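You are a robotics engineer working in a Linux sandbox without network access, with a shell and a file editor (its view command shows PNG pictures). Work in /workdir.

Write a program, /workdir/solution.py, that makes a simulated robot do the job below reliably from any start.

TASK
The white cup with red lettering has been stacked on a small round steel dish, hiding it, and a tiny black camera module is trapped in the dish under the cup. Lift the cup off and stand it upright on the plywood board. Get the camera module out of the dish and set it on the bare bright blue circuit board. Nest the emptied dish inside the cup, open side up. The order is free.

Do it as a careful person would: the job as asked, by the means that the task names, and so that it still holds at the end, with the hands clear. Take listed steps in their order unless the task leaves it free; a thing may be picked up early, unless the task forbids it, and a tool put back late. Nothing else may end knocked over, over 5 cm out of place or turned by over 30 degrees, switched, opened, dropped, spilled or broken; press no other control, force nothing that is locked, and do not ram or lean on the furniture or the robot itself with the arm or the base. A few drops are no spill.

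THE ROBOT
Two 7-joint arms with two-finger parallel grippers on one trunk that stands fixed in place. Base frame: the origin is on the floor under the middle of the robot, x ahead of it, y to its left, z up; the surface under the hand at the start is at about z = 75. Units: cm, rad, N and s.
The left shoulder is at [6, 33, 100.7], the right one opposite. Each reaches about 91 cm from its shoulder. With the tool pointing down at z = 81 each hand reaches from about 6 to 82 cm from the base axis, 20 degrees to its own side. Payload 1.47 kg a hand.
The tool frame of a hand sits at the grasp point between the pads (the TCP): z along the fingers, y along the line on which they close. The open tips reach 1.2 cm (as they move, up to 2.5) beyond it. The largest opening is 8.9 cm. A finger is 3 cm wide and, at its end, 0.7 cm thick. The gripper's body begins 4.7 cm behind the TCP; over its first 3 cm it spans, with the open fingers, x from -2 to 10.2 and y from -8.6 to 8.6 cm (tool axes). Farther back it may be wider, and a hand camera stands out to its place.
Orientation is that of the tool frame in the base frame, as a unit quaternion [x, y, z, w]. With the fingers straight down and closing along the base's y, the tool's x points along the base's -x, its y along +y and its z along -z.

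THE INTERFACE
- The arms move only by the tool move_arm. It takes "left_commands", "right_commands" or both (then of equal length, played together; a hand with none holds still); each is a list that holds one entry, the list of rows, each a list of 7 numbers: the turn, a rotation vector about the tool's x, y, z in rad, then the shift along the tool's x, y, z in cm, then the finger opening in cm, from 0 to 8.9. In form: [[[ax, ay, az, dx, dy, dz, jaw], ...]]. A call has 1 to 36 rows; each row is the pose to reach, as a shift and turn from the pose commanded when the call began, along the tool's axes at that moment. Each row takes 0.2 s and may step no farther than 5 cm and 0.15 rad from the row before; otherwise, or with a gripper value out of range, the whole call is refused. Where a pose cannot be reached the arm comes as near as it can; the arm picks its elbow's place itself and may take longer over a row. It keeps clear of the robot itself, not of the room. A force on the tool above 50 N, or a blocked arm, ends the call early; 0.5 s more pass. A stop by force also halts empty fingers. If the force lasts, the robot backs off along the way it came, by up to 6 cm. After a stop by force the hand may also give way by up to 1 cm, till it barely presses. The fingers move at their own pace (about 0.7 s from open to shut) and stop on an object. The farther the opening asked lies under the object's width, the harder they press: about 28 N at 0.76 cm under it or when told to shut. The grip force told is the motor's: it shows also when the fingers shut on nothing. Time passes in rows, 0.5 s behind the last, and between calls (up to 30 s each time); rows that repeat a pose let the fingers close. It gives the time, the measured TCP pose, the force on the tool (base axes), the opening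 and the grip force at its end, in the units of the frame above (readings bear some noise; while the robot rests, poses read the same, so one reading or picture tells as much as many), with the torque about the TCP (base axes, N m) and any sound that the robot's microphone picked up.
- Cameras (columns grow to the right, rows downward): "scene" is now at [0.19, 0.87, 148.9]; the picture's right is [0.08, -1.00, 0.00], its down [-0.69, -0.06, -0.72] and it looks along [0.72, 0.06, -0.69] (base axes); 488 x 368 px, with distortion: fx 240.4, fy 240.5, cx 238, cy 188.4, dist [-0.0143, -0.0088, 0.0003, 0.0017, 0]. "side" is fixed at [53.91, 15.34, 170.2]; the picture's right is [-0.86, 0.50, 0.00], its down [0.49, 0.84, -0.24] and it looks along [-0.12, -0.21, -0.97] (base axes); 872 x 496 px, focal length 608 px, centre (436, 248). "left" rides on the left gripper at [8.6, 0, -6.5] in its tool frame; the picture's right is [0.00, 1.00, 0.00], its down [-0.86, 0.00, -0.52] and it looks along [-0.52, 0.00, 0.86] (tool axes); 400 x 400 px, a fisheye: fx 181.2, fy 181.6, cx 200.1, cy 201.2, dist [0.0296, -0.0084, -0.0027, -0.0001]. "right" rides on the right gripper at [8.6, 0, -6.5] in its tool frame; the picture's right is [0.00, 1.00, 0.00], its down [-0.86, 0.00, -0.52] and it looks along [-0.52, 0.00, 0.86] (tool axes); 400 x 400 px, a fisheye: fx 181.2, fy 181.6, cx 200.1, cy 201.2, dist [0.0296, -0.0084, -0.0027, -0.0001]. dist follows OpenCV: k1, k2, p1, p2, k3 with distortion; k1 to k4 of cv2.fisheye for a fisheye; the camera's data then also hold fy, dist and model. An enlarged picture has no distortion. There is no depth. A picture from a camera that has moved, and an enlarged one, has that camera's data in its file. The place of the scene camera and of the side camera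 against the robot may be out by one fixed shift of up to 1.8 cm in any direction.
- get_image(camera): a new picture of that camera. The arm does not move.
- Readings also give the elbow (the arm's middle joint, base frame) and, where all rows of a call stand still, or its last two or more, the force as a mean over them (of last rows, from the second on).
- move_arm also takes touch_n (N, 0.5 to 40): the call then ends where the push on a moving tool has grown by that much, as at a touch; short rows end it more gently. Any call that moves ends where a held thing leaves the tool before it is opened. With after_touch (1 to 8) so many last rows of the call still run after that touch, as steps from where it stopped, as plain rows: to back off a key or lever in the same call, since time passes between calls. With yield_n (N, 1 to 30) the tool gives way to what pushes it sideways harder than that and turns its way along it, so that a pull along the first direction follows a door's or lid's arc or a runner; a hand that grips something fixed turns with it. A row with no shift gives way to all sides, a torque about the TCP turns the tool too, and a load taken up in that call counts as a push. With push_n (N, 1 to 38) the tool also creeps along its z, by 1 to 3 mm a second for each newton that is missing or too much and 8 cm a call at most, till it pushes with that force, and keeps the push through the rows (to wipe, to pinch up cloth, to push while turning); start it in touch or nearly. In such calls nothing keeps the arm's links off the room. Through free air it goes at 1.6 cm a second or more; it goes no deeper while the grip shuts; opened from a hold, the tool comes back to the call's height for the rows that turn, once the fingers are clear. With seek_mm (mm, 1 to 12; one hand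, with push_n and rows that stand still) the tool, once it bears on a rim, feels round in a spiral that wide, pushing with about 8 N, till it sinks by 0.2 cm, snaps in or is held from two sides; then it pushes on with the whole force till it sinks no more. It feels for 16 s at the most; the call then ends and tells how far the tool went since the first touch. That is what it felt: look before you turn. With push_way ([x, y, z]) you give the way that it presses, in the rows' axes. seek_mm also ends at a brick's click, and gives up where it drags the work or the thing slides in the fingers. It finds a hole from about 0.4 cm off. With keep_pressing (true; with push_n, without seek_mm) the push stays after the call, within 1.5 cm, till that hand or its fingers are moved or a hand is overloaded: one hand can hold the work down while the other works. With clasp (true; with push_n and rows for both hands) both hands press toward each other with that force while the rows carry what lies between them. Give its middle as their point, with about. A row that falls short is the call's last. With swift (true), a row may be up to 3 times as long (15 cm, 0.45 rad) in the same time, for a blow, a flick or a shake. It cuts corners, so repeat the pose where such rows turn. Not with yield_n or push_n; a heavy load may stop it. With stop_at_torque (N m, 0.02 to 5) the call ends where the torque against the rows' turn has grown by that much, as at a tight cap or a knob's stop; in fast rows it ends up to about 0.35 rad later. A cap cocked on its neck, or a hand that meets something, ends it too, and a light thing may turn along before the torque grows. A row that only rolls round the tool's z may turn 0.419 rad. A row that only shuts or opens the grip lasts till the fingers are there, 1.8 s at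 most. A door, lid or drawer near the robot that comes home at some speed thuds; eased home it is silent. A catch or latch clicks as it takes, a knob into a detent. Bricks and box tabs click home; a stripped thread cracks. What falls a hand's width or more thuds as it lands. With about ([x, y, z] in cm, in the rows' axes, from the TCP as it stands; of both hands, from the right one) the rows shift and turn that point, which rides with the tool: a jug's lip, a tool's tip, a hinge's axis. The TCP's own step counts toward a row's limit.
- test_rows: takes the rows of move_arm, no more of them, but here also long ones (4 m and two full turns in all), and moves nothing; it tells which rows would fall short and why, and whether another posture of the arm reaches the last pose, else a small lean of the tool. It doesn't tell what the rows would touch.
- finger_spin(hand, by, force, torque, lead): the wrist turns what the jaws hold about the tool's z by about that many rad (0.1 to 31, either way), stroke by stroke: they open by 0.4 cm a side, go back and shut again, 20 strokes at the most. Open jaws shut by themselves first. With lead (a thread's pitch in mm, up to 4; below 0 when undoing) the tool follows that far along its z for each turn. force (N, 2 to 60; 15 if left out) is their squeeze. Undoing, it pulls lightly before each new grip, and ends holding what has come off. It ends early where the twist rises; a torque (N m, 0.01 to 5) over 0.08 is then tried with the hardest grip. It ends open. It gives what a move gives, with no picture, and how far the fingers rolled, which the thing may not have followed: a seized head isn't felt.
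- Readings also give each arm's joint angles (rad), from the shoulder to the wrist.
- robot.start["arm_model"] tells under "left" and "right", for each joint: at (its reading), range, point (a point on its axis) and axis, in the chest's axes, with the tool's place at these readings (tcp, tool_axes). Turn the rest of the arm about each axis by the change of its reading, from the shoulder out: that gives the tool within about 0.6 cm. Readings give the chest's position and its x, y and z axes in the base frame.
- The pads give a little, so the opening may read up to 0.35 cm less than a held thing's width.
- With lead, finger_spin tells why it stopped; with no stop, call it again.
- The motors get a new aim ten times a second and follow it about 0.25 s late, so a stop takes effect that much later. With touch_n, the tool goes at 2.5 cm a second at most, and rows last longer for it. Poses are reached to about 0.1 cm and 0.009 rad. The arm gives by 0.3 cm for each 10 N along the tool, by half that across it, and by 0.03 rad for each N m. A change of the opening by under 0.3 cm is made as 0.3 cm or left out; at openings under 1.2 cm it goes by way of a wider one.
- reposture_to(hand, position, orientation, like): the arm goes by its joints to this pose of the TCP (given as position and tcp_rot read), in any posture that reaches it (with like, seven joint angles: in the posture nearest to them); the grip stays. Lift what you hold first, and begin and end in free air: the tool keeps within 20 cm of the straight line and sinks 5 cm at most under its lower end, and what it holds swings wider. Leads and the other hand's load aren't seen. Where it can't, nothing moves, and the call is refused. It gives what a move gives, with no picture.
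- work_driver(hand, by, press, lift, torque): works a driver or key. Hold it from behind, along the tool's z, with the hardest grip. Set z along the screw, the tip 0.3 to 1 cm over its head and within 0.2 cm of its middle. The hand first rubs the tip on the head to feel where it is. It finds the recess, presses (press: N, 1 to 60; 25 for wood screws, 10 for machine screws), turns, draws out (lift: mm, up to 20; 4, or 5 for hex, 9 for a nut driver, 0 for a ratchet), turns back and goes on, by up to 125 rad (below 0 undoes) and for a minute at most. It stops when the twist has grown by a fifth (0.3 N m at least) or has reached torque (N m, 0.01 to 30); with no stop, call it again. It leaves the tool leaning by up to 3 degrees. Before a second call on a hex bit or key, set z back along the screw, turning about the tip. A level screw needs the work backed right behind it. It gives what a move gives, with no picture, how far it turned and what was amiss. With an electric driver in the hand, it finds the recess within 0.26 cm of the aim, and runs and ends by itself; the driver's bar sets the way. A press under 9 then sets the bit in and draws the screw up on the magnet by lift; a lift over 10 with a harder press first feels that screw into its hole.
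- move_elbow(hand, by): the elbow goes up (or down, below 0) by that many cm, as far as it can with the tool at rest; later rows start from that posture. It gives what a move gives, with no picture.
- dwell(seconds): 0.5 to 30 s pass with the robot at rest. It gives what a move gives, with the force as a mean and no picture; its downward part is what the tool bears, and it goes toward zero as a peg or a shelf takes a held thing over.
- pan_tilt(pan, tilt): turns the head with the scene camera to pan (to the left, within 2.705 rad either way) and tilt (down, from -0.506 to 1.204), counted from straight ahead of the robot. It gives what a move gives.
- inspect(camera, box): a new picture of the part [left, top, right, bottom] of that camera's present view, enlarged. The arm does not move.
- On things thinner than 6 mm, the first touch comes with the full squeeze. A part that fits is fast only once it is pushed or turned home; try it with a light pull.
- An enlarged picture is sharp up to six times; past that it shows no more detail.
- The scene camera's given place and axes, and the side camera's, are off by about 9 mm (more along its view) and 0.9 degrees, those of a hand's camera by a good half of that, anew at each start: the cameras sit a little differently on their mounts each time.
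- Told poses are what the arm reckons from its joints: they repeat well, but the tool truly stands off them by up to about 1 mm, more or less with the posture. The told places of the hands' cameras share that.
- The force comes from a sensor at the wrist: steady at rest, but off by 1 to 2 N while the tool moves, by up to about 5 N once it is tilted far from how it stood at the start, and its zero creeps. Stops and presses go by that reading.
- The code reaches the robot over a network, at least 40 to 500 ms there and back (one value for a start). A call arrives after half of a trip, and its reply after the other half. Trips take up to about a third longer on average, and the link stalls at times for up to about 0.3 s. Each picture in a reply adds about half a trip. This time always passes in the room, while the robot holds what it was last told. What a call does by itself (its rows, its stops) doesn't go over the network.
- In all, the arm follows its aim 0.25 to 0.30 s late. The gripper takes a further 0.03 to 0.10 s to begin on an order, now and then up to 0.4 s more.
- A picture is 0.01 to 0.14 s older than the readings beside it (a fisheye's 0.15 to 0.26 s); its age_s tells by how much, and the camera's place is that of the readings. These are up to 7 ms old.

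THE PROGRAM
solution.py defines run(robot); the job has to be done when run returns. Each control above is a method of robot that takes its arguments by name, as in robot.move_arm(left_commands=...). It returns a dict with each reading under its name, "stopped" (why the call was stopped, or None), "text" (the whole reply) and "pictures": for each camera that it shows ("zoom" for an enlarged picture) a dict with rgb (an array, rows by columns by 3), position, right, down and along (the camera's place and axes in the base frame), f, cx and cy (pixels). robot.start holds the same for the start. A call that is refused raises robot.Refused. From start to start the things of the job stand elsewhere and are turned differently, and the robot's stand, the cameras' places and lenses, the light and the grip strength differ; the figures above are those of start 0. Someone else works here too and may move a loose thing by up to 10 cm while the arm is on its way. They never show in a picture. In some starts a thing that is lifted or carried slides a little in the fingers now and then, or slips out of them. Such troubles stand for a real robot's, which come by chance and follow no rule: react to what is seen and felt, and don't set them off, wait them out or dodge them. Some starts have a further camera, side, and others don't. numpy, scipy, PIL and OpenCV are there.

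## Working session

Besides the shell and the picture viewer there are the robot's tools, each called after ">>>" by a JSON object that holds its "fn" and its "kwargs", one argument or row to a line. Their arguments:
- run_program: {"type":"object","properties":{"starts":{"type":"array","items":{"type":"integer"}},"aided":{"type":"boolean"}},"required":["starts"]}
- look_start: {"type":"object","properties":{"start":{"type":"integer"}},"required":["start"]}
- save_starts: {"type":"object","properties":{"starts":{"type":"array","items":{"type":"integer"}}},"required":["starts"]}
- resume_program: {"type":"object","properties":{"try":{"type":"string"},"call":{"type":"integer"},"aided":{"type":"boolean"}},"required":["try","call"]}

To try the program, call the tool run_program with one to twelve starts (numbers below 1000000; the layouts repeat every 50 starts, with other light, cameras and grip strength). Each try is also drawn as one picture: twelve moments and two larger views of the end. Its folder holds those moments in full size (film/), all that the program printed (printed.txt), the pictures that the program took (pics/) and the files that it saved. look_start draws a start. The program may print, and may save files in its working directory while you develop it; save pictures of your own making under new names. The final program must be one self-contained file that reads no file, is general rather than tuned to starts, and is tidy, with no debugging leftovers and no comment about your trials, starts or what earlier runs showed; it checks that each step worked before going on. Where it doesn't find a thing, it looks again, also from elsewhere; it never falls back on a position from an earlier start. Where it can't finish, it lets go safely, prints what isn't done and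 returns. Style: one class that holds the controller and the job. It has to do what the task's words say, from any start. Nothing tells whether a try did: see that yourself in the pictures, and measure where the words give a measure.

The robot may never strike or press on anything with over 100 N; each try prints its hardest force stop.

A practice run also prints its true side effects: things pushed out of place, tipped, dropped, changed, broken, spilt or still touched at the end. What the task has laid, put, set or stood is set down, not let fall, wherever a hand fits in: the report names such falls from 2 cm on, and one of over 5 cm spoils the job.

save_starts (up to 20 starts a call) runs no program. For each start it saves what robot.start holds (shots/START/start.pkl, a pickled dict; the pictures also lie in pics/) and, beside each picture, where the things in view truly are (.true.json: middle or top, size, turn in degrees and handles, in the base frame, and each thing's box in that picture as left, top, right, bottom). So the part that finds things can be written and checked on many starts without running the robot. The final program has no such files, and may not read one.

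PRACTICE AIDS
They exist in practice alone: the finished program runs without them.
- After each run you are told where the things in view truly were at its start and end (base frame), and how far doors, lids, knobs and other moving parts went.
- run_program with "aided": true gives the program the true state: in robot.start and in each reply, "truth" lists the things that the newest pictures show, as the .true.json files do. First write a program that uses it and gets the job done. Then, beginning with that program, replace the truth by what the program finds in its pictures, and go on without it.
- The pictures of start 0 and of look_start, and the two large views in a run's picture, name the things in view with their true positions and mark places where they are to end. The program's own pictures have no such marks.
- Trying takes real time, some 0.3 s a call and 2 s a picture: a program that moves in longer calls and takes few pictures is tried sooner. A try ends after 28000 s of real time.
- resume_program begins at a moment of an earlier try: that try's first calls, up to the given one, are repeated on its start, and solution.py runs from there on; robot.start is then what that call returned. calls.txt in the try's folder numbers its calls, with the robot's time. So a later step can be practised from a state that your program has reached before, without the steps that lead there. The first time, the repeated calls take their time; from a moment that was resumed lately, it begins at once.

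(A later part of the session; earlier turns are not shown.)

View /workdir/view/a.png

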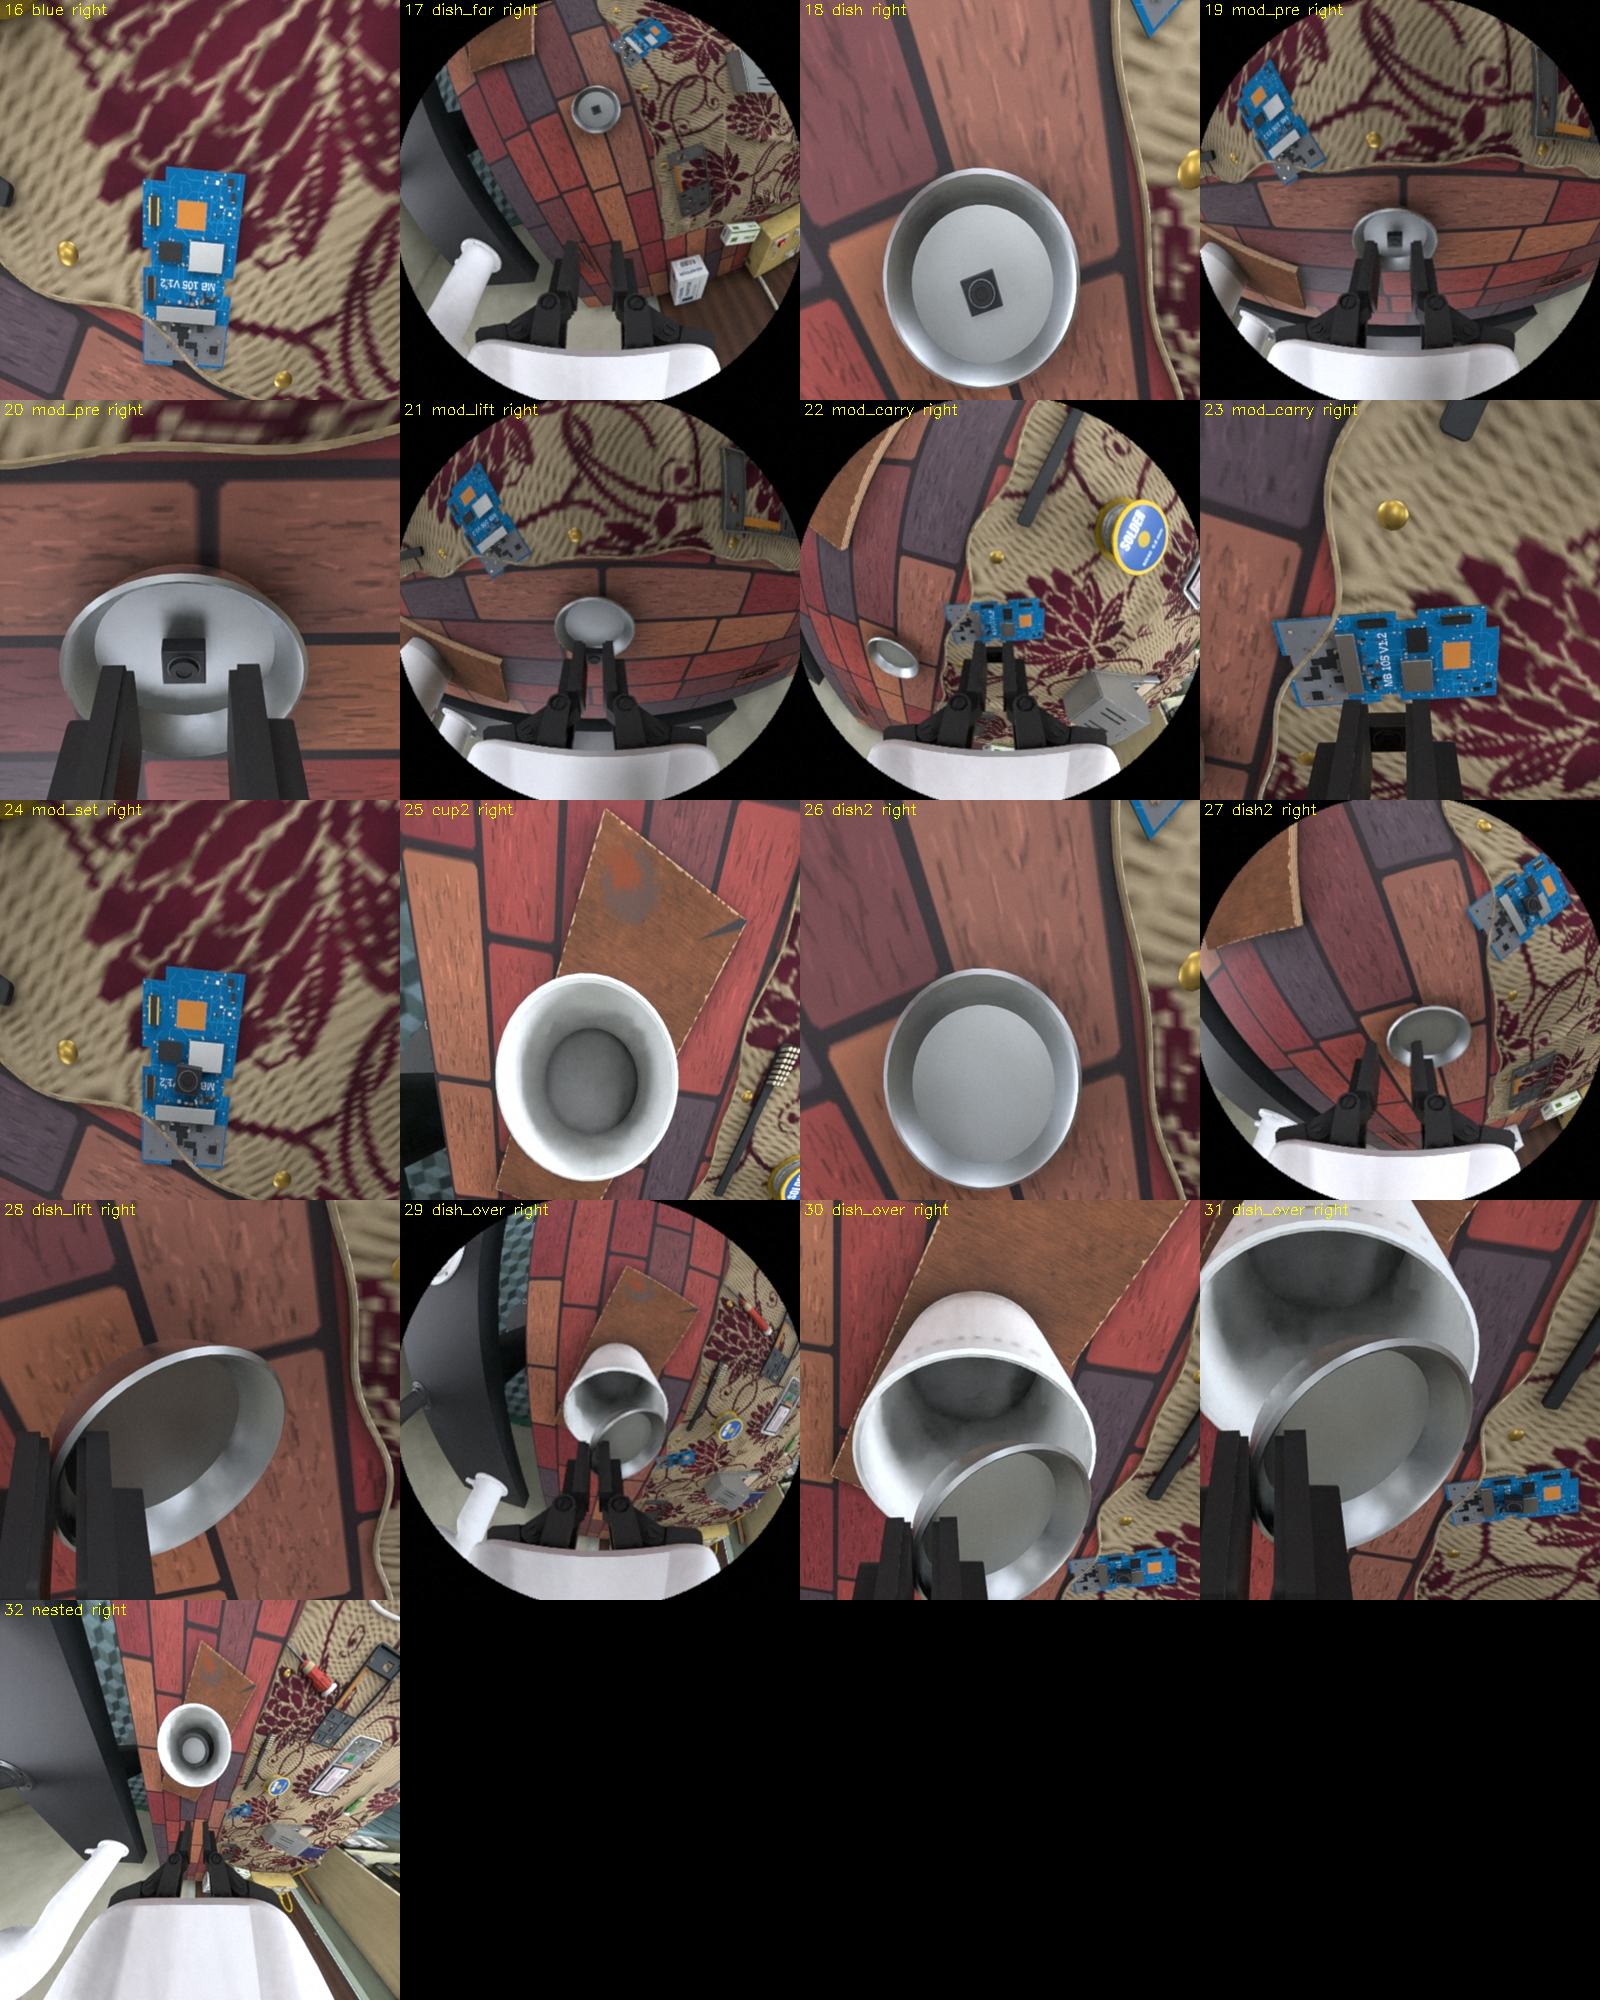

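>>> {"fn": "run_program", "kwargs": {
  "starts": [102,154,208,260,322,374,429,480,533,584,641,695],
  "aided": true
}}

```text
start 102: the program ran to its end; ended at 174 s after 105 calls; force stops 0; side effects: parts dish tipped; picture: runs/012_start102/film.png
truly, at the start (base frame, cm): white tool cup middle [46.8, -12.0, 81.7], turned 90.0 degrees; plywood work board middle [38.8, 28.7, 75.4], turned 81.0 degrees; blue main board middle [50.8, -22.9, 75.1], turned -2.0 degrees; black board brush middle [55.5, 11.5, 75.8], turned 87.0 degrees
truly, at the end (base frame, cm): white tool cup middle [38.5, 28.5, 81.2], turned 128.0 degrees; plywood work board middle [38.8, 28.7, 75.4], turned 81.0 degrees; camera module middle [50.9, -23.0, 75.6], turned -177.0 degrees; blue main board middle [50.8, -22.9, 75.1], turned -2.0 degrees; steel parts dish middle [31.4, 1.4, 75.7], turned 6.0 degrees; red screwdriver middle [57.5, 27.5, 75.6], turned 160.0 degrees; black board brush middle [55.5, 11.5, 75.8], turned 87.0 degrees; tweezers leg middle [35.3, -40.0, 75.4], turned to -0.0 degrees (shut 0.0, open 5.0); steel tweezers middle [34.7, -39.0, 75.4], turned 90.0 degrees; red glue box middle [67.5, 46.0, 81.0], turned 95.0 degrees; red tool kit box middle [69.0, 45.2, 77.1], turned 84.0 degrees; dark phone mid-frame middle [69.0, 24.5, 75.3], turned 82.0 degrees; pale phone mid-frame middle [59.0, -28.0, 75.3], turned 95.0 degrees; solder reel middle [64.0, 7.5, 76.3], turned 90.0 degrees; white adaptor box middle [56.5, -55.0, 78.0], turned 86.0 degrees
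truly, parts that move: tweezers leg turns from 0 (shut) to 5 (open) degrees: -0 at the start, -0 to -0 on the way, -0 at the end; red main switch turns from -12 (shut) to 12 (open) degrees: 12 at the start, 12 to 12 on the way, 12 at the end
0.14 F=[0.0, 0.0, -0.3] op=0.0 
dish_over  t=164.8 left [37.51, 27.75, 82.89] j7=0.136 F=[0.1, -0.3, 0.4] op=0.0 stopped in row 22 (left hand): the force on the tool changed by as much as was asked; the commanded pose now l
dish_over  t=166.1 left [37.61, 27.74, 82.99] j7=0.134 F=[-0.3, -0.3, 0.0] op=0.0 
dish_over  t=167.4 left [37.68, 27.74, 83.21] j7=0.136 F=[0.5, 0.1, 4.3] op=1.32 
dish_over  t=169.3 left [37.72, 28.02, 84.75] j7=0.124 F=[0.2, 0.0, -0.1] op=1.41 
nested     t=171.0 left [37.75, 28.05, 94.96] j7=0.124 F=[0.2, -0.3, -0.3] op=1.41 
nested     t=172.7 left [33.27, 35.31, 95.03] j7=-0.005 F=[-0.2, -0.3, -0.2] op=1.41 
nested     t=174.1 left [33.31, 35.33, 93.96] j7=-0.009 F=[0.0, -0.3, -0.1] op=1.41 
{'name': 'steel parts dish', 'centre': [31.4, 1.4, 75.7], 'size': [6.6, 6.4, 1.4], 'yaw': 6.0, 'tilt': 180, 'foot_top_z': [75.0, 76.4]} {'name': 'white tool cup', 'centre': [38.5, 28.5, 81.2], 'size': [9.6, 9.4, 10.5], 'yaw': 128.0, 'tilt': 0, 'foot_top_z': [75.9, 86.4]}

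start 154: the program ran to its end; ended at 85 s after 51 calls; force stops 0; side effects: none; picture: runs/012_start154/film.png
truly, at the start (base frame, cm): white tool cup middle [51.8, -12.0, 81.7], turned 90.0 degrees; plywood work board middle [41.5, 26.4, 75.4], turned 96.0 degrees; blue main board middle [67.4, -10.1, 75.1], turned 171.0 degrees; steel tweezers middle [39.7, -39.0, 75.4], turned 90.0 degrees; tweezers leg middle [40.3, -40.0, 75.4], turned to -0.0 degrees (shut 0.0, open 5.0)
truly, at the end (base frame, cm): white tool cup middle [51.8, -12.0, 81.7], turned 90.0 degrees; plywood work board middle [41.5, 26.4, 75.4], turned 96.0 degrees; blue main board middle [67.4, -10.1, 75.1], turned 171.0 degrees; pale phone mid-frame middle [64.0, -28.0, 75.3], turned 95.0 degrees; tweezers leg middle [40.3, -40.0, 75.4], turned to -0.0 degrees (shut 0.0, open 5.0); steel tweezers middle [39.7, -39.0, 75.4], turned 90.0 degrees; solder reel middle [69.0, 7.5, 76.3], turned 90.0 degrees; iron stand middle [83.3, -10.3, 79.2], turned 90.0 degrees; black board brush middle [60.5, 11.5, 75.8], turned 87.0 degrees; brass wool middle [83.9, -10.3, 76.4], turned 90.0 degrees; white adaptor box middle [61.5, -55.0, 78.0], turned 86.0 degrees; small white cable box middle [76.5, -44.5, 76.5], turned 162.0 degrees
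truly, parts that move: tweezers leg turns from 0 (shut) to 5 (open) degrees: -0 at the start, -0 to -0 on the way, -0 at the end
[-0.2, -0.2, -0.2] op=2.47 
cup_set    t=71.6 left [37.76, 23.89, 95.02] j7=0.195 F=[-0.5, -0.1, -0.2] op=2.47 
cup_set    t=73.2 left [36.58, 33.48, 95.91] j7=-0.017 F=[-0.3, -0.1, -0.3] op=2.47 
cup_set    t=76.0 left [36.11, 33.96, 112.03] j7=0.124 F=[-0.5, 0.1, -0.5] op=2.47 
blue       t=79.0 right [59.3, -13.05, 94.96] j7=0.337 F=[0.1, 0.0, -0.3] op=2.21 
blue       t=80.5 right [59.32, -13.19, 88.61] j7=0.374 F=[0.1, -0.1, 0.0] op=2.21 
dish_far   t=82.4 right [59.31, -13.12, 95.05] j7=0.337 F=[0.2, 0.0, 0.0] op=2.21 
dish_far   t=85.0 right [48.84, -20.05, 95.45] j7=-0.534 F=[0.2, 0.0, 0.0] op=2.21 
Traceback (most recent call last):
  File "solution.py", line 228, in run
    try: s.go()
         ~~~~^^
  File "solution.py", line 185, in go
    dish=s.T(DISH); s.tag='dish'; s.over(hand,dish,14); s.snap(hand,dish,5)
  File "solution.py", line 134, in T
    def T(s,n): return np.array(s.truth[n]['centre'])
                                ~~~~~~~^^^
KeyError: 'steel parts dish'

start 208: the program ran to its end; ended at 176 s after 105 calls; force stops 0; side effects: none; picture: runs/012_start208/film.png
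truly, at the start (base frame, cm): white tool cup middle [41.8, -17.0, 81.7], turned 90.0 degrees; plywood work board middle [36.1, 30.1, 75.4], turned -78.0 degrees; blue main board middle [56.1, -5.5, 75.1], turned -82.0 degrees; black board brush middle [50.5, 6.5, 75.8], turned 87.0 degrees
truly, at the end (base frame, cm): white tool cup middle [35.9, 30.0, 81.2], turned 140.0 degrees; plywood work board middle [36.1, 30.1, 75.4], turned -78.0 degrees; camera module middle [56.1, -5.6, 75.6], turned -161.0 degrees; blue main board middle [56.1, -5.5, 75.1], turned -82.0 degrees; steel parts dish middle [35.4, 29.6, 77.0], turned 136.0 degrees; red screwdriver middle [52.5, 22.5, 75.6], turned 160.0 degrees; red glue box middle [62.5, 41.0, 81.0], turned 95.0 degrees; red tool kit box middle [64.0, 40.2, 77.1], turned 84.0 degrees; tweezers leg middle [30.3, -45.0, 75.4], turned to -0.0 degrees (shut 0.0, open 5.0); steel tweezers middle [29.7, -44.0, 75.4], turned 90.0 degrees; black board brush middle [50.5, 6.5, 75.8], turned 87.0 degrees; pale phone mid-frame middle [54.0, -33.0, 75.3], turned 95.0 degrees; white usb cable middle [67.4, 44.0, 75.4]; dark phone mid-frame middle [64.0, 19.5, 75.3], turned 82.0 degrees
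truly, parts that move: tweezers leg turns from 0 (shut) to 5 (open) degrees: -0 at the start, -0 to -0 on the way, -0 at the end; phone louder key slides from 0 (shut) to 1 (open) mm: -0 at the start, -0 to -0 on the way, -0 at the end; phone quieter key slides from 0 (shut) to 1 (open) mm: -0 at the start, -0 to -0 on the way, -0 at the end
.6, 0.0] op=0.72 stopped in row 17 (left hand): the force on the tool changed by as much as was asked; the commanded pose now l
dish_over  t=168.4 left [34.95, 29.21, 83.35] j7=-0.424 F=[-0.4, -0.3, -0.1] op=0.72 
      truth steel parts dish [36.6, 30.5, 79.8] -> [35.4, 29.6, 77.0] 0 136.0 t 169.7
dish_over  t=169.7 left [34.95, 29.21, 83.35] j7=-0.424 F=[-0.2, -0.3, -0.1] op=1.39 
dish_over  t=171.5 left [35.16, 29.45, 85.25] j7=-0.421 F=[-0.3, -0.2, 0.1] op=1.39 
nested     t=173.2 left [35.19, 29.39, 94.95] j7=-0.391 F=[-0.4, -0.2, -0.1] op=1.39 
nested     t=174.8 left [30.37, 36.67, 95.08] j7=-0.473 F=[-0.4, 0.0, 0.0] op=1.39 
nested     t=176.1 left [30.34, 36.63, 93.96] j7=-0.463 F=[-0.3, -0.3, 0.1] op=1.39 
{'name': 'steel parts dish', 'centre': [35.4, 29.6, 77.0], 'size': [6.6, 6.4, 1.4], 'yaw': 136.0, 'tilt': 0, 'foot_top_z': [76.3, 77.7]} {'name': 'white tool cup', 'centre': [35.9, 30.0, 81.2], 'size': [9.6, 9.4, 10.5], 'yaw': 140.0, 'tilt': 0, 'foot_top_z': [75.9, 86.4]}

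start 260: the program ran to its end; ended at 189 s after 100 calls; force stops 0; side effects: none; picture: runs/012_start260/film.png
truly, at the start (base frame, cm): white tool cup middle [51.8, -12.0, 81.7], turned 90.0 degrees; plywood work board middle [40.8, 9.1, 75.4], turned -171.0 degrees; blue main board middle [41.2, -5.5, 75.1], turned 40.0 degrees
truly, at the end (base frame, cm): white tool cup middle [40.6, 8.9, 81.2], turned 113.0 degrees; plywood work board middle [40.8, 9.1, 75.4], turned -171.0 degrees; camera module middle [41.2, -5.5, 75.6], turned -152.0 degrees; blue main board middle [41.2, -5.5, 75.1], turned 40.0 degrees; steel parts dish middle [40.4, 8.6, 77.0], turned 117.0 degrees; black board brush middle [60.5, 11.5, 75.8], turned 87.0 degrees; solder reel middle [69.0, 7.5, 76.3], turned 90.0 degrees; red screwdriver middle [62.5, 27.5, 75.6], turned 160.0 degrees; pale phone mid-frame middle [64.0, -28.0, 75.3], turned 95.0 degrees; dark phone mid-frame middle [74.0, 24.5, 75.3], turned 82.0 degrees; tweezers leg middle [40.3, -40.0, 75.4], turned to -0.0 degrees (shut 0.0, open 5.0); steel tweezers middle [39.7, -39.0, 75.4], turned 90.0 degrees
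truly, parts that move: tweezers leg turns from 0 (shut) to 5 (open) degrees: -0 at the start, -0 to -0 on the way, -0 at the end
35 F=[-0.6, -0.5, 0.6] op=0.73 stopped in row 20 (right hand): the force on the tool changed by as much as was asked; the commanded pose now 
dish_over  t=179.5 right [39.39, 8.74, 83.16] j7=-1.037 F=[-0.4, -0.5, 0.1] op=0.73 
      truth steel parts dish [41.6, 9.0, 79.7] -> [40.4, 8.6, 77.0] 0 117.0 t 181.0
dish_over  t=181.0 right [39.39, 8.74, 83.26] j7=-1.037 F=[0.0, -0.3, 1.0] op=1.4 
dish_over  t=183.1 right [39.68, 8.81, 85.01] j7=-1.023 F=[-0.1, -0.5, 0.0] op=1.4 
nested     t=185.0 right [39.68, 8.78, 94.99] j7=-0.946 F=[-0.1, -0.4, 0.2] op=1.4 
nested     t=186.9 right [41.42, 0.41, 95.0] j7=-0.953 F=[-0.1, -0.3, 0.3] op=1.4 
nested     t=188.4 right [41.44, 0.35, 93.97] j7=-0.96 F=[-0.2, -0.2, 0.3] op=1.4 
{'name': 'steel parts dish', 'centre': [40.4, 8.6, 77.0], 'size': [6.6, 6.4, 1.4], 'yaw': 117.0, 'tilt': 0, 'foot_top_z': [76.3, 77.7]} {'name': 'white tool cup', 'centre': [40.6, 8.9, 81.2], 'size': [9.6, 9.4, 10.5], 'yaw': 113.0, 'tilt': 0, 'foot_top_z': [75.9, 86.4]}

start 322: the program ran to its end; ended at 174 s after 107 calls; force stops 0; side effects: none; picture: runs/012_start322/film.png
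truly, at the start (base frame, cm): white tool cup middle [46.8, -12.0, 81.7], turned 90.0 degrees; plywood work board middle [35.1, 29.0, 75.4], turned 112.0 degrees; blue main board middle [55.9, -9.8, 75.1], turned -160.0 degrees; tweezers leg middle [35.3, -40.0, 75.4], turned to -0.0 degrees (shut 0.0, open 5.0); steel tweezers middle [34.7, -39.0, 75.4], turned 90.0 degrees; pale phone mid-frame middle [59.0, -28.0, 75.3], turned 95.0 degrees
truly, at the end (base frame, cm): white tool cup middle [34.8, 28.8, 81.2], turned 128.0 degrees; plywood work board middle [35.1, 29.0, 75.4], turned 112.0 degrees; camera module middle [56.1, -10.0, 75.5], turned -164.0 degrees; blue main board middle [55.9, -9.8, 75.1], turned -160.0 degrees; steel parts dish middle [46.8, -12.0, 75.7], turned 90.0 degrees; red screwdriver middle [57.5, 27.5, 75.6], turned 160.0 degrees; tweezers leg middle [35.3, -40.0, 75.4], turned to -0.0 degrees (shut 0.0, open 5.0); steel tweezers middle [34.7, -39.0, 75.4], turned 90.0 degrees; black board brush middle [55.5, 11.5, 75.8], turned 87.0 degrees; red glue box middle [67.5, 46.0, 81.0], turned 95.0 degrees; pale phone mid-frame middle [59.0, -28.0, 75.3], turned 95.0 degrees; red tool kit box middle [69.0, 45.2, 77.1], turned 84.0 degrees; white adaptor box middle [56.5, -55.0, 78.0], turned 86.0 degrees; dark phone mid-frame middle [69.0, 24.5, 75.3], turned 82.0 degrees
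truly, parts that move: tweezers leg turns from 0 (shut) to 5 (open) degrees: -0 at the start, -0 to -0 on the way, -0 at the end; phone louder key slides from 0 (shut) to 1 (open) mm: -0 at the start, -0 to -0 on the way, -0 at the end
j7=0.211 F=[0.3, -0.1, 0.0] op=0.0 
dish_over  t=164.5 left [33.76, 27.97, 82.91] j7=0.201 F=[0.4, 0.3, -0.1] op=0.0 stopped in row 21 (left hand): the force on the tool changed by as much as was asked; the commanded pose now l
dish_over  t=165.8 left [33.86, 27.99, 82.99] j7=0.199 F=[0.2, -0.1, -0.5] op=0.0 
dish_over  t=167.2 left [33.93, 28.08, 83.22] j7=0.199 F=[1.0, -0.7, 4.0] op=1.33 
dish_over  t=169.1 left [34.0, 28.16, 84.74] j7=0.201 F=[0.2, -0.2, -0.5] op=1.39 
nested     t=170.8 left [34.0, 28.26, 94.99] j7=0.234 F=[-0.2, 0.0, -0.5] op=1.39 
nested     t=172.5 left [29.67, 35.68, 94.98] j7=0.075 F=[0.3, -0.1, -0.3] op=1.39 
nested     t=173.8 left [29.71, 35.66, 94.01] j7=0.052 F=[0.1, 0.1, 0.0] op=1.39 
{'name': 'steel parts dish', 'centre': [46.8, -12.0, 75.7], 'size': [6.6, 6.4, 1.4], 'yaw': 90.0, 'tilt': 0, 'foot_top_z': [75.0, 76.4]} {'name': 'white tool cup', 'centre': [34.8, 28.8, 81.2], 'size': [9.6, 9.4, 10.5], 'yaw': 128.0, 'tilt': 0, 'foot_top_z': [75.9, 86.4]}

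start 374: the program ran to its end; ended at 175 s after 101 calls; force stops 0; side effects: none; picture: runs/012_start374/film.png
truly, at the start (base frame, cm): white tool cup middle [41.8, -12.0, 81.7], turned 90.0 degrees; plywood work board middle [30.5, 24.7, 75.4], turned 97.0 degrees; blue main board middle [71.8, -1.7, 75.1], turned 99.0 degrees; tweezers leg middle [30.3, -40.0, 75.4], turned to -0.0 degrees (shut 0.0, open 5.0); steel tweezers middle [29.7, -39.0, 75.4], turned 90.0 degrees; pale phone mid-frame middle [54.0, -28.0, 75.3], turned 95.0 degrees
truly, at the end (base frame, cm): white tool cup middle [30.2, 24.5, 81.2], turned 129.0 degrees; plywood work board middle [30.5, 24.7, 75.4], turned 97.0 degrees; blue main board middle [71.5, -1.6, 75.1], turned 99.0 degrees; steel parts dish middle [29.9, 24.2, 77.0], turned 131.0 degrees; black board brush middle [50.5, 11.5, 75.8], turned 87.0 degrees; red screwdriver middle [52.5, 27.5, 75.6], turned 160.0 degrees; solder reel middle [59.0, 7.5, 76.3], turned 90.0 degrees; dark phone mid-frame middle [64.0, 24.5, 75.3], turned 82.0 degrees; red glue box middle [62.5, 46.0, 81.0], turned 95.0 degrees; small green sensor board middle [72.2, 16.2, 75.7], turned 100.0 degrees; opened white phone middle [72.8, 13.4, 75.3], turned 86.0 degrees; phone battery middle [72.6, 10.6, 75.4], turned 88.0 degrees
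truly, parts that move: tweezers leg turns from 0 (shut) to 5 (open) degrees: -0 at the start, -0 to -0 on the way, -0 at the end; phone power key slides from 0 (shut) to 1 (open) mm: -0 at the start, -0 to -0 on the way, -0 at the end; far board screw turns from 0 (shut) to 360 (open) degrees: 0 at the start, 0 to 0 on the way, 0 at the end; near board screw turns from 0 (shut) to 360 (open) degrees: 0 at the start, 0 to 0 on the way, 0 at the end; phone louder key slides from 0 (shut) to 1 (open) mm: -0 at the start, -0 to -0 on the way, -0 at the end; phone quieter key slides from 0 (shut) to 1 (open) mm: -0 at the start, -0 to -0 on the way, -0 at the end
-0.1, -0.3, 0.4] op=0.72 stopped in row 19 (right hand): the force on the tool changed by as much as was asked; the commanded pose now 
dish_over  t=166.8 right [29.17, 23.99, 83.27] j7=-0.824 F=[0.2, 0.0, 0.2] op=0.72 
      truth steel parts dish [31.1, 24.8, 79.5] -> [29.9, 24.2, 77.0] 0 131.0 t 168.1
dish_over  t=168.1 right [29.18, 24.03, 83.31] j7=-0.824 F=[0.1, -0.2, 0.6] op=1.44 
dish_over  t=170.1 right [29.3, 24.18, 85.15] j7=-0.82 F=[0.1, 0.1, 0.3] op=1.44 
nested     t=171.8 right [29.3, 24.17, 95.04] j7=-0.803 F=[0.3, -0.1, 0.4] op=1.44 
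nested     t=173.5 right [33.35, 16.52, 94.91] j7=-0.878 F=[0.2, 0.1, 0.3] op=1.44 
nested     t=174.8 right [33.46, 16.52, 93.98] j7=-0.885 F=[0.2, -0.1, 0.4] op=1.44 
{'name': 'steel parts dish', 'centre': [29.9, 24.2, 77.0], 'size': [6.6, 6.4, 1.4], 'yaw': 131.0, 'tilt': 0, 'foot_top_z': [76.3, 77.7]} {'name': 'white tool cup', 'centre': [30.2, 24.5, 81.2], 'size': [9.6, 9.4, 10.5], 'yaw': 129.0, 'tilt': 0, 'foot_top_z': [75.9, 86.4]}

start 429: the program ran to its end; ended at 167 s after 103 calls; force stops 0; side effects: none; picture: runs/012_start429/film.png
truly, at the start (base frame, cm): white tool cup middle [51.8, -12.0, 81.7], turned 90.0 degrees; plywood work board middle [44.6, 23.4, 75.4], turned 89.0 degrees; blue main board middle [67.9, -9.2, 75.1], turned 18.0 degrees; black board brush middle [60.5, 11.5, 75.8], turned 87.0 degrees; steel tweezers middle [39.7, -39.0, 75.4], turned 90.0 degrees; tweezers leg middle [40.3, -40.0, 75.4], turned to -0.0 degrees (shut 0.0, open 5.0)
truly, at the end (base frame, cm): white tool cup middle [44.2, 23.1, 81.2], turned 120.0 degrees; plywood work board middle [44.6, 23.4, 75.4], turned 89.0 degrees; blue main board middle [67.9, -9.2, 75.1], turned 18.0 degrees; steel parts dish middle [44.0, 22.8, 77.0], turned 119.0 degrees; red screwdriver middle [62.5, 27.5, 75.6], turned 160.0 degrees; black board brush middle [60.5, 11.5, 75.8], turned 87.0 degrees; steel tweezers middle [39.7, -39.0, 75.4], turned 90.0 degrees; tweezers leg middle [40.3, -40.0, 75.4], turned to -0.0 degrees (shut 0.0, open 5.0); red glue box middle [72.5, 46.0, 81.0], turned 95.0 degrees; dark phone mid-frame middle [74.0, 24.5, 75.3], turned 82.0 degrees; solder reel middle [69.0, 7.5, 76.3], turned 90.0 degrees; red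 tool kit box middle [74.0, 45.2, 77.1], turned 84.0 degrees
truly, parts that move: tweezers leg turns from 0 (shut) to 5 (open) degrees: -0 at the start, -0 to -0 on the way, -0 at the end
0.75 F=[0.5, 0.0, -0.2] op=0.68 stopped in row 19 (left hand): the force on the tool changed by as much as was asked; the commanded pose now l
dish_over  t=159.8 left [43.11, 22.59, 83.14] j7=-0.742 F=[0.4, -0.1, -0.2] op=0.68 
      truth steel parts dish [45.0, 23.7, 79.6] -> [44.0, 22.8, 77.0] 0 119.0 t 160.9
dish_over  t=160.9 left [43.18, 22.61, 83.21] j7=-0.744 F=[0.7, 0.0, 0.7] op=1.4 
dish_over  t=162.7 left [43.51, 22.68, 84.99] j7=-0.67 F=[0.3, -0.3, 0.1] op=1.4 
nested     t=164.3 left [43.49, 22.75, 95.06] j7=-0.508 F=[0.2, -0.2, 0.1] op=1.4 
nested     t=165.9 left [39.85, 30.54, 94.99] j7=-0.483 F=[0.4, -0.1, 0.0] op=1.4 
nested     t=167.1 left [39.82, 30.59, 93.95] j7=-0.483 F=[0.4, 0.1, 0.2] op=1.4 
{'name': 'steel parts dish', 'centre': [44.0, 22.8, 77.0], 'size': [6.6, 6.4, 1.4], 'yaw': 119.0, 'tilt': 0, 'foot_top_z': [76.3, 77.7]} {'name': 'white tool cup', 'centre': [44.2, 23.1, 81.2], 'size': [9.6, 9.4, 10.5], 'yaw': 120.0, 'tilt': 0, 'foot_top_z': [75.9, 86.4]}

start 480: the program ran to its end; ended at 223 s after 105 calls; force stops 0; side effects: none; picture: runs/012_start480/film.png
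truly, at the start (base frame, cm): white tool cup middle [51.8, -17.0, 81.7], turned 90.0 degrees; plywood work board middle [43.6, 29.5, 75.4], turned 122.0 degrees; blue main board middle [83.9, -5.0, 75.1], turned -177.0 degrees
truly, at the end (base frame, cm): white tool cup middle [43.3, 29.2, 81.2], turned 131.0 degrees; plywood work board middle [43.6, 29.5, 75.4], turned 122.0 degrees; blue main board middle [83.9, -5.0, 75.1], turned -177.0 degrees; steel parts dish middle [42.8, 28.8, 77.0], turned 131.0 degrees; red screwdriver middle [62.5, 22.5, 75.6], turned 160.0 degrees; red glue box middle [72.5, 41.0, 81.0], turned 95.0 degrees; steel tweezers middle [39.7, -44.0, 75.4], turned 90.0 degrees; tweezers leg middle [40.3, -45.0, 75.4], turned to -0.0 degrees (shut 0.0, open 5.0); red tool kit box middle [74.0, 40.2, 77.1], turned 84.0 degrees; black board brush middle [60.5, 6.5, 75.8], turned 87.0 degrees; dark phone mid-frame middle [74.0, 19.5, 75.3], turned 82.0 degrees; white usb cable middle [77.4, 44.0, 75.4]
truly, parts that move: tweezers leg turns from 0 (shut) to 5 (open) degrees: -0 at the start, -0 to -0 on the way, -0 at the end; far board screw turns from 0 (shut) to 360 (open) degrees: 0 at the start, 0 to 0 on the way, 0 at the end; phone louder key slides from 0 (shut) to 1 (open) mm: -0 at the start, -0 to -0 on the way, -0 at the end; phone quieter key slides from 0 (shut) to 1 (open) mm: -0 at the start, -0 to -0 on the way, -0 at the end
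0.442 F=[-0.2, 0.3, 0.3] op=0.68 stopped in row 20 (left hand): the force on the tool changed by as much as was asked; the commanded pose now l
dish_over  t=212.6 left [42.36, 28.5, 83.28] j7=-0.443 F=[0.1, 0.4, -0.5] op=0.68 
      truth steel parts dish [44.0, 29.8, 79.7] -> [42.8, 28.8, 77.0] 0 131.0 t 214.1
dish_over  t=214.1 left [42.36, 28.5, 83.27] j7=-0.443 F=[0.0, 0.5, -0.2] op=1.4 
dish_over  t=216.3 left [42.72, 28.56, 85.07] j7=-0.442 F=[0.2, 0.5, -0.2] op=1.4 
nested     t=218.2 left [42.71, 28.54, 94.96] j7=-0.394 F=[0.0, 0.6, -0.3] op=1.4 
nested     t=220.2 left [37.83, 35.88, 94.96] j7=-0.407 F=[0.0, 0.5, 0.1] op=1.4 
nested     t=221.7 left [37.87, 35.86, 94.01] j7=-0.398 F=[-0.3, 0.6, 0.2] op=1.4 
{'name': 'steel parts dish', 'centre': [42.8, 28.8, 77.0], 'size': [6.6, 6.4, 1.4], 'yaw': 131.0, 'tilt': 0, 'foot_top_z': [76.3, 77.7]} {'name': 'white tool cup', 'centre': [43.3, 29.2, 81.2], 'size': [9.6, 9.4, 10.5], 'yaw': 131.0, 'tilt': 0, 'foot_top_z': [75.9, 86.4]}

start 533: the program ran to its end; ended at 165 s after 100 calls; force stops 0; side effects: none; picture: runs/012_start533/film.png
truly, at the start (base frame, cm): white tool cup middle [41.8, -17.0, 81.7], turned 90.0 degrees; plywood work board middle [27.4, -3.2, 75.4], turned -76.0 degrees; blue main board middle [41.6, -6.9, 75.1], turned -145.0 degrees; black board brush middle [50.5, 6.5, 75.8], turned 87.0 degrees; solder reel middle [59.0, 2.5, 76.3], turned 90.0 degrees; red screwdriver middle [52.5, 22.5, 75.6], turned 160.0 degrees; tweezers leg middle [30.3, -45.0, 75.4], turned to -0.0 degrees (shut 0.0, open 5.0); steel tweezers middle [29.7, -44.0, 75.4], turned 90.0 degrees; pale phone mid-frame middle [54.0, -33.0, 75.3], turned 95.0 degrees; dark phone mid-frame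 middle [64.0, 19.5, 75.3], turned 82.0 degrees
truly, at the end (base frame, cm): white tool cup middle [27.1, -3.3, 81.2], turned 117.0 degrees; plywood work board middle [27.4, -3.2, 75.4], turned -76.0 degrees; camera module middle [41.6, -7.0, 75.6], turned -154.0 degrees; blue main board middle [41.6, -6.9, 75.1], turned -145.0 degrees; steel parts dish middle [26.6, -3.6, 77.0], turned 120.0 degrees; black board brush middle [50.5, 6.5, 75.8], turned 87.0 degrees; solder reel middle [59.0, 2.5, 76.3], turned 90.0 degrees; steel tweezers middle [29.7, -44.0, 75.4], turned 90.0 degrees; tweezers leg middle [30.3, -45.0, 75.4], turned to -0.0 degrees (shut 0.0, open 5.0); pale phone mid-frame middle [54.0, -33.0, 75.3], turned 95.0 degrees; red glue box middle [62.5, 41.0, 81.0], turned 95.0 degrees; red screwdriver middle [52.5, 22.5, 75.6], turned 160.0 degrees
truly, parts that move: tweezers leg turns from 0 (shut) to 5 (open) degrees: -0 at the start, -0 to -0 on the way, -0 at the end; phone louder key slides from 0 (shut) to 1 (open) mm: -0 at the start, -0 to -0 on the way, -0 at the end; phone quieter key slides from 0 (shut) to 1 (open) mm: -0 at the start, -0 to -0 on the way, -0 at the end
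7=0.023 F=[0.1, 0.3, 1.0] op=0.72 stopped in row 20 (right hand): the force on the tool changed by as much as was asked; the commanded pose now 
dish_over  t=156.4 right [26.02, -3.57, 83.23] j7=0.019 F=[0.4, 0.2, 0.1] op=0.72 
      truth steel parts dish [28.1, -3.2, 79.8] -> [26.6, -3.6, 77.0] 0 120.0 t 157.7
dish_over  t=157.7 right [26.02, -3.57, 83.24] j7=0.019 F=[0.5, 0.3, 0.7] op=1.4 
dish_over  t=159.7 right [26.34, -3.49, 85.0] j7=0.0 F=[0.2, 0.3, 0.4] op=1.4 
nested     t=161.3 right [26.33, -3.51, 95.01] j7=-0.038 F=[0.3, 0.1, 0.2] op=1.4 
nested     t=163.1 right [28.68, -11.88, 95.02] j7=-0.143 F=[0.0, 0.1, 0.5] op=1.4 
nested     t=164.4 right [28.55, -11.88, 93.92] j7=-0.138 F=[0.4, 0.0, 0.6] op=1.4 
{'name': 'steel parts dish', 'centre': [26.6, -3.6, 77.0], 'size': [6.6, 6.4, 1.4], 'yaw': 120.0, 'tilt': 0, 'foot_top_z': [76.3, 77.7]} {'name': 'white tool cup', 'centre': [27.1, -3.3, 81.2], 'size': [9.6, 9.4, 10.5], 'yaw': 117.0, 'tilt': 0, 'foot_top_z': [75.9, 86.4]}

start 584: the program ran to its end; ended at 168 s after 103 calls; force stops 0; side effects: none; picture: runs/012_start584/film.png
truly, at the start (base frame, cm): white tool cup middle [46.8, -12.0, 81.7], turned 90.0 degrees; plywood work board middle [36.0, 4.4, 75.4], turned -92.0 degrees; blue main board middle [79.2, 2.7, 75.2], turned -99.0 degrees; black board brush middle [55.5, 11.5, 75.8], turned 87.0 degrees
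truly, at the end (base frame, cm): white tool cup middle [35.7, 4.4, 81.2], turned 115.0 degrees; plywood work board middle [36.0, 4.4, 75.4], turned -92.0 degrees; camera module middle [79.2, 2.7, 75.6], turned 158.0 degrees; blue main board middle [79.2, 2.7, 75.1], turned -99.0 degrees; steel parts dish middle [35.3, 4.2, 77.0], turned 116.0 degrees; black board brush middle [55.5, 11.5, 75.8], turned 87.0 degrees; solder reel middle [64.0, 7.5, 76.3], turned 90.0 degrees; pale phone mid-frame middle [59.0, -28.0, 75.3], turned 95.0 degrees; tweezers leg middle [35.3, -40.0, 75.4], turned to -0.0 degrees (shut 0.0, open 5.0); steel tweezers middle [34.7, -39.0, 75.4], turned 90.0 degrees; red screwdriver middle [57.5, 27.5, 75.6], turned 160.0 degrees; iron stand middle [78.3, -10.3, 79.2], turned 90.0 degrees
truly, parts that move: tweezers leg turns from 0 (shut) to 5 (open) degrees: -0 at the start, -0 to -0 on the way, -0 at the end
j7=-1.164 F=[-0.5, -0.4, 0.2] op=0.72 stopped in row 19 (right hand): the force on the tool changed by as much as was asked; the commanded pose now 
dish_over  t=160.1 right [34.65, 4.3, 83.27] j7=-1.162 F=[0.0, -0.2, 0.0] op=0.72 
      truth steel parts dish [36.8, 4.5, 79.7] -> [35.3, 4.2, 77.0] 0 116.0 t 161.3
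dish_over  t=161.3 right [34.65, 4.3, 83.27] j7=-1.162 F=[0.0, 0.1, 0.5] op=1.4 
dish_over  t=163.1 right [34.9, 4.28, 85.06] j7=-1.134 F=[0.0, 0.0, -0.1] op=1.4 
nested     t=164.7 right [34.85, 4.31, 95.02] j7=-0.958 F=[-0.1, 0.1, 0.3] op=1.4 
nested     t=166.2 right [36.8, -4.14, 95.01] j7=-0.661 F=[0.1, -0.2, 0.4] op=1.4 
nested     t=167.4 right [36.75, -4.18, 93.93] j7=-0.67 F=[0.3, -0.1, 0.2] op=1.4 
{'name': 'steel parts dish', 'centre': [35.3, 4.2, 77.0], 'size': [6.6, 6.4, 1.4], 'yaw': 116.0, 'tilt': 0, 'foot_top_z': [76.3, 77.7]} {'name': 'white tool cup', 'centre': [35.7, 4.4, 81.2], 'size': [9.6, 9.4, 10.5], 'yaw': 115.0, 'tilt': 0, 'foot_top_z': [75.9, 86.4]}

start 641: the program ran to its end; ended at 193 s after 103 calls; force stops 0; side effects: none; picture: runs/012_start641/film.png
truly, at the start (base frame, cm): white tool cup middle [46.8, -17.0, 81.7], turned 90.0 degrees; plywood work board middle [32.5, 2.0, 75.4], turned -101.0 degrees; blue main board middle [73.6, -22.6, 75.1], turned 86.0 degrees; black board brush middle [55.5, 6.5, 75.8], turned 87.0 degrees; steel tweezers middle [34.7, -44.0, 75.4], turned 90.0 degrees; tweezers leg middle [35.3, -45.0, 75.4], turned to -0.0 degrees (shut 0.0, open 5.0)
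truly, at the end (base frame, cm): white tool cup middle [32.1, 2.0, 81.2], turned 124.0 degrees; plywood work board middle [32.5, 2.0, 75.4], turned -101.0 degrees; camera module middle [73.6, -22.7, 75.6], turned 179.0 degrees; blue main board middle [73.6, -22.6, 75.1], turned 86.0 degrees; steel parts dish middle [31.4, 1.8, 77.0], turned 122.0 degrees; black board brush middle [55.5, 6.5, 75.8], turned 87.0 degrees; solder reel middle [64.0, 2.5, 76.3], turned 90.0 degrees; pale phone mid-frame middle [59.0, -33.0, 75.3], turned 95.0 degrees; steel tweezers middle [34.7, -44.0, 75.4], turned 90.0 degrees; tweezers leg middle [35.3, -45.0, 75.4], turned to -0.0 degrees (shut 0.0, open 5.0); red screwdriver middle [57.5, 22.5, 75.6], turned 160.0 degrees; red glue box middle [67.5, 41.0, 81.0], turned 95.0 degrees
truly, parts that move: tweezers leg turns from 0 (shut) to 5 (open) degrees: -0 at the start, -0 to -0 on the way, -0 at the end; red main switch turns from -12 (shut) to 12 (open) degrees: 12 at the start, 12 to 12 on the way, 12 at the end; phone louder key slides from 0 (shut) to 1 (open) mm: -0 at the start, -0 to -0 on the way, -0 at the end; phone quieter key slides from 0 (shut) to 1 (open) mm: -0 at the start, -0 to -0 on the way, -0 at the end; phone power key slides from 0 (shut) to 1 (open) mm: -0 at the start, -0 to -0 on the way, -0 at the end
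 -0.6, -0.4] op=0.68 stopped in row 18 (right hand): the force on the tool changed by as much as was asked; the commanded pose now 
dish_over  t=184.1 right [30.92, 1.89, 83.21] j7=-0.393 F=[-0.2, -0.2, -0.3] op=0.68 
      truth steel parts dish [33.0, 2.1, 79.3] -> [31.4, 1.8, 77.0] 0 122.0 t 185.5
dish_over  t=185.5 right [30.94, 1.9, 83.26] j7=-0.393 F=[-0.3, -0.2, 0.0] op=1.39 
dish_over  t=187.6 right [31.19, 1.86, 85.03] j7=-0.417 F=[-0.3, -0.3, -0.5] op=1.39 
nested     t=189.4 right [31.21, 1.82, 94.99] j7=-0.471 F=[-0.2, -0.3, 0.1] op=1.39 
nested     t=191.2 right [33.33, -6.51, 95.05] j7=-0.445 F=[-0.4, 0.1, 0.0] op=1.39 
nested     t=192.6 right [33.32, -6.55, 93.93] j7=-0.445 F=[-0.3, 0.4, -0.2] op=1.39 
{'name': 'steel parts dish', 'centre': [31.4, 1.8, 77.0], 'size': [6.6, 6.4, 1.4], 'yaw': 122.0, 'tilt': 0, 'foot_top_z': [76.3, 77.7]} {'name': 'white tool cup', 'centre': [32.1, 2.0, 81.2], 'size': [9.6, 9.4, 10.5], 'yaw': 124.0, 'tilt': 0, 'foot_top_z': [75.9, 86.4]}

start 695: the program ran to its end; ended at 166 s after 101 calls; force stops 0; side effects: none; picture: runs/012_start695/film.png
truly, at the start (base frame, cm): white tool cup middle [51.8, -17.0, 81.7], turned 90.0 degrees; plywood work board middle [44.6, 12.2, 75.4], turned -107.0 degrees; blue main board middle [68.1, -15.2, 75.1], turned 116.0 degrees; black board brush middle [60.5, 6.5, 75.8], turned 87.0 degrees
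truly, at the end (base frame, cm): white tool cup middle [44.4, 12.0, 81.2], turned 120.0 degrees; plywood work board middle [44.6, 12.2, 75.4], turned -107.0 degrees; camera module middle [68.1, -15.1, 75.6], turned -174.0 degrees; blue main board middle [68.1, -15.2, 75.1], turned 116.0 degrees; steel parts dish middle [44.6, 11.9, 77.0], turned 129.0 degrees; black board brush middle [60.5, 6.5, 75.8], turned 87.0 degrees; solder reel middle [69.0, 2.5, 76.3], turned 90.0 degrees; red screwdriver middle [62.5, 22.5, 75.6], turned 160.0 degrees; dark phone mid-frame middle [74.0, 19.5, 75.3], turned 82.0 degrees; phone battery middle [82.6, 5.6, 75.4], turned 88.0 degrees; small green sensor board middle [82.2, 11.2, 75.7], turned 100.0 degrees; opened white phone middle [82.8, 8.4, 75.3], turned 86.0 degrees
truly, parts that move: tweezers leg turns from 0 (shut) to 5 (open) degrees: -0 at the start, -0 to -0 on the way, -0 at the end
.0, 0.0, -0.5] op=0.68 stopped in row 9 (right hand): the force on the tool changed by as much as was asked; the commanded pose now l
dish_over  t=159.9 right [43.61, 10.57, 91.27] j7=-0.178 F=[0.2, 0.0, -0.2] op=0.68 
      truth steel parts dish [45.7, 10.7, 87.9] -> [44.6, 11.9, 77.0] 0 129.0 t 161.2
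dish_over  t=161.2 right [43.6, 10.58, 91.26] j7=-0.178 F=[0.2, 0.1, -0.1] op=1.41 
dish_over  t=162.3 right [43.82, 10.47, 91.78] j7=-0.197 F=[0.1, 0.1, -0.1] op=1.41 
nested     t=163.2 right [44.01, 10.33, 93.04] j7=-0.204 F=[0.1, -0.2, -0.3] op=1.41 
nested     t=164.7 right [44.8, 3.54, 94.98] j7=-0.257 F=[0.4, 0.0, 0.0] op=1.41 
nested     t=166.0 right [44.89, 3.57, 94.0] j7=-0.262 F=[0.2, -0.1, -0.3] op=1.41 
{'name': 'steel parts dish', 'centre': [44.6, 11.9, 77.0], 'size': [6.6, 6.4, 1.4], 'yaw': 129.0, 'tilt': 0, 'foot_top_z': [76.3, 77.7]} {'name': 'white tool cup', 'centre': [44.4, 12.0, 81.2], 'size': [9.6, 9.4, 10.5], 'yaw': 120.0, 'tilt': 0, 'foot_top_z': [75.9, 86.4]}
```

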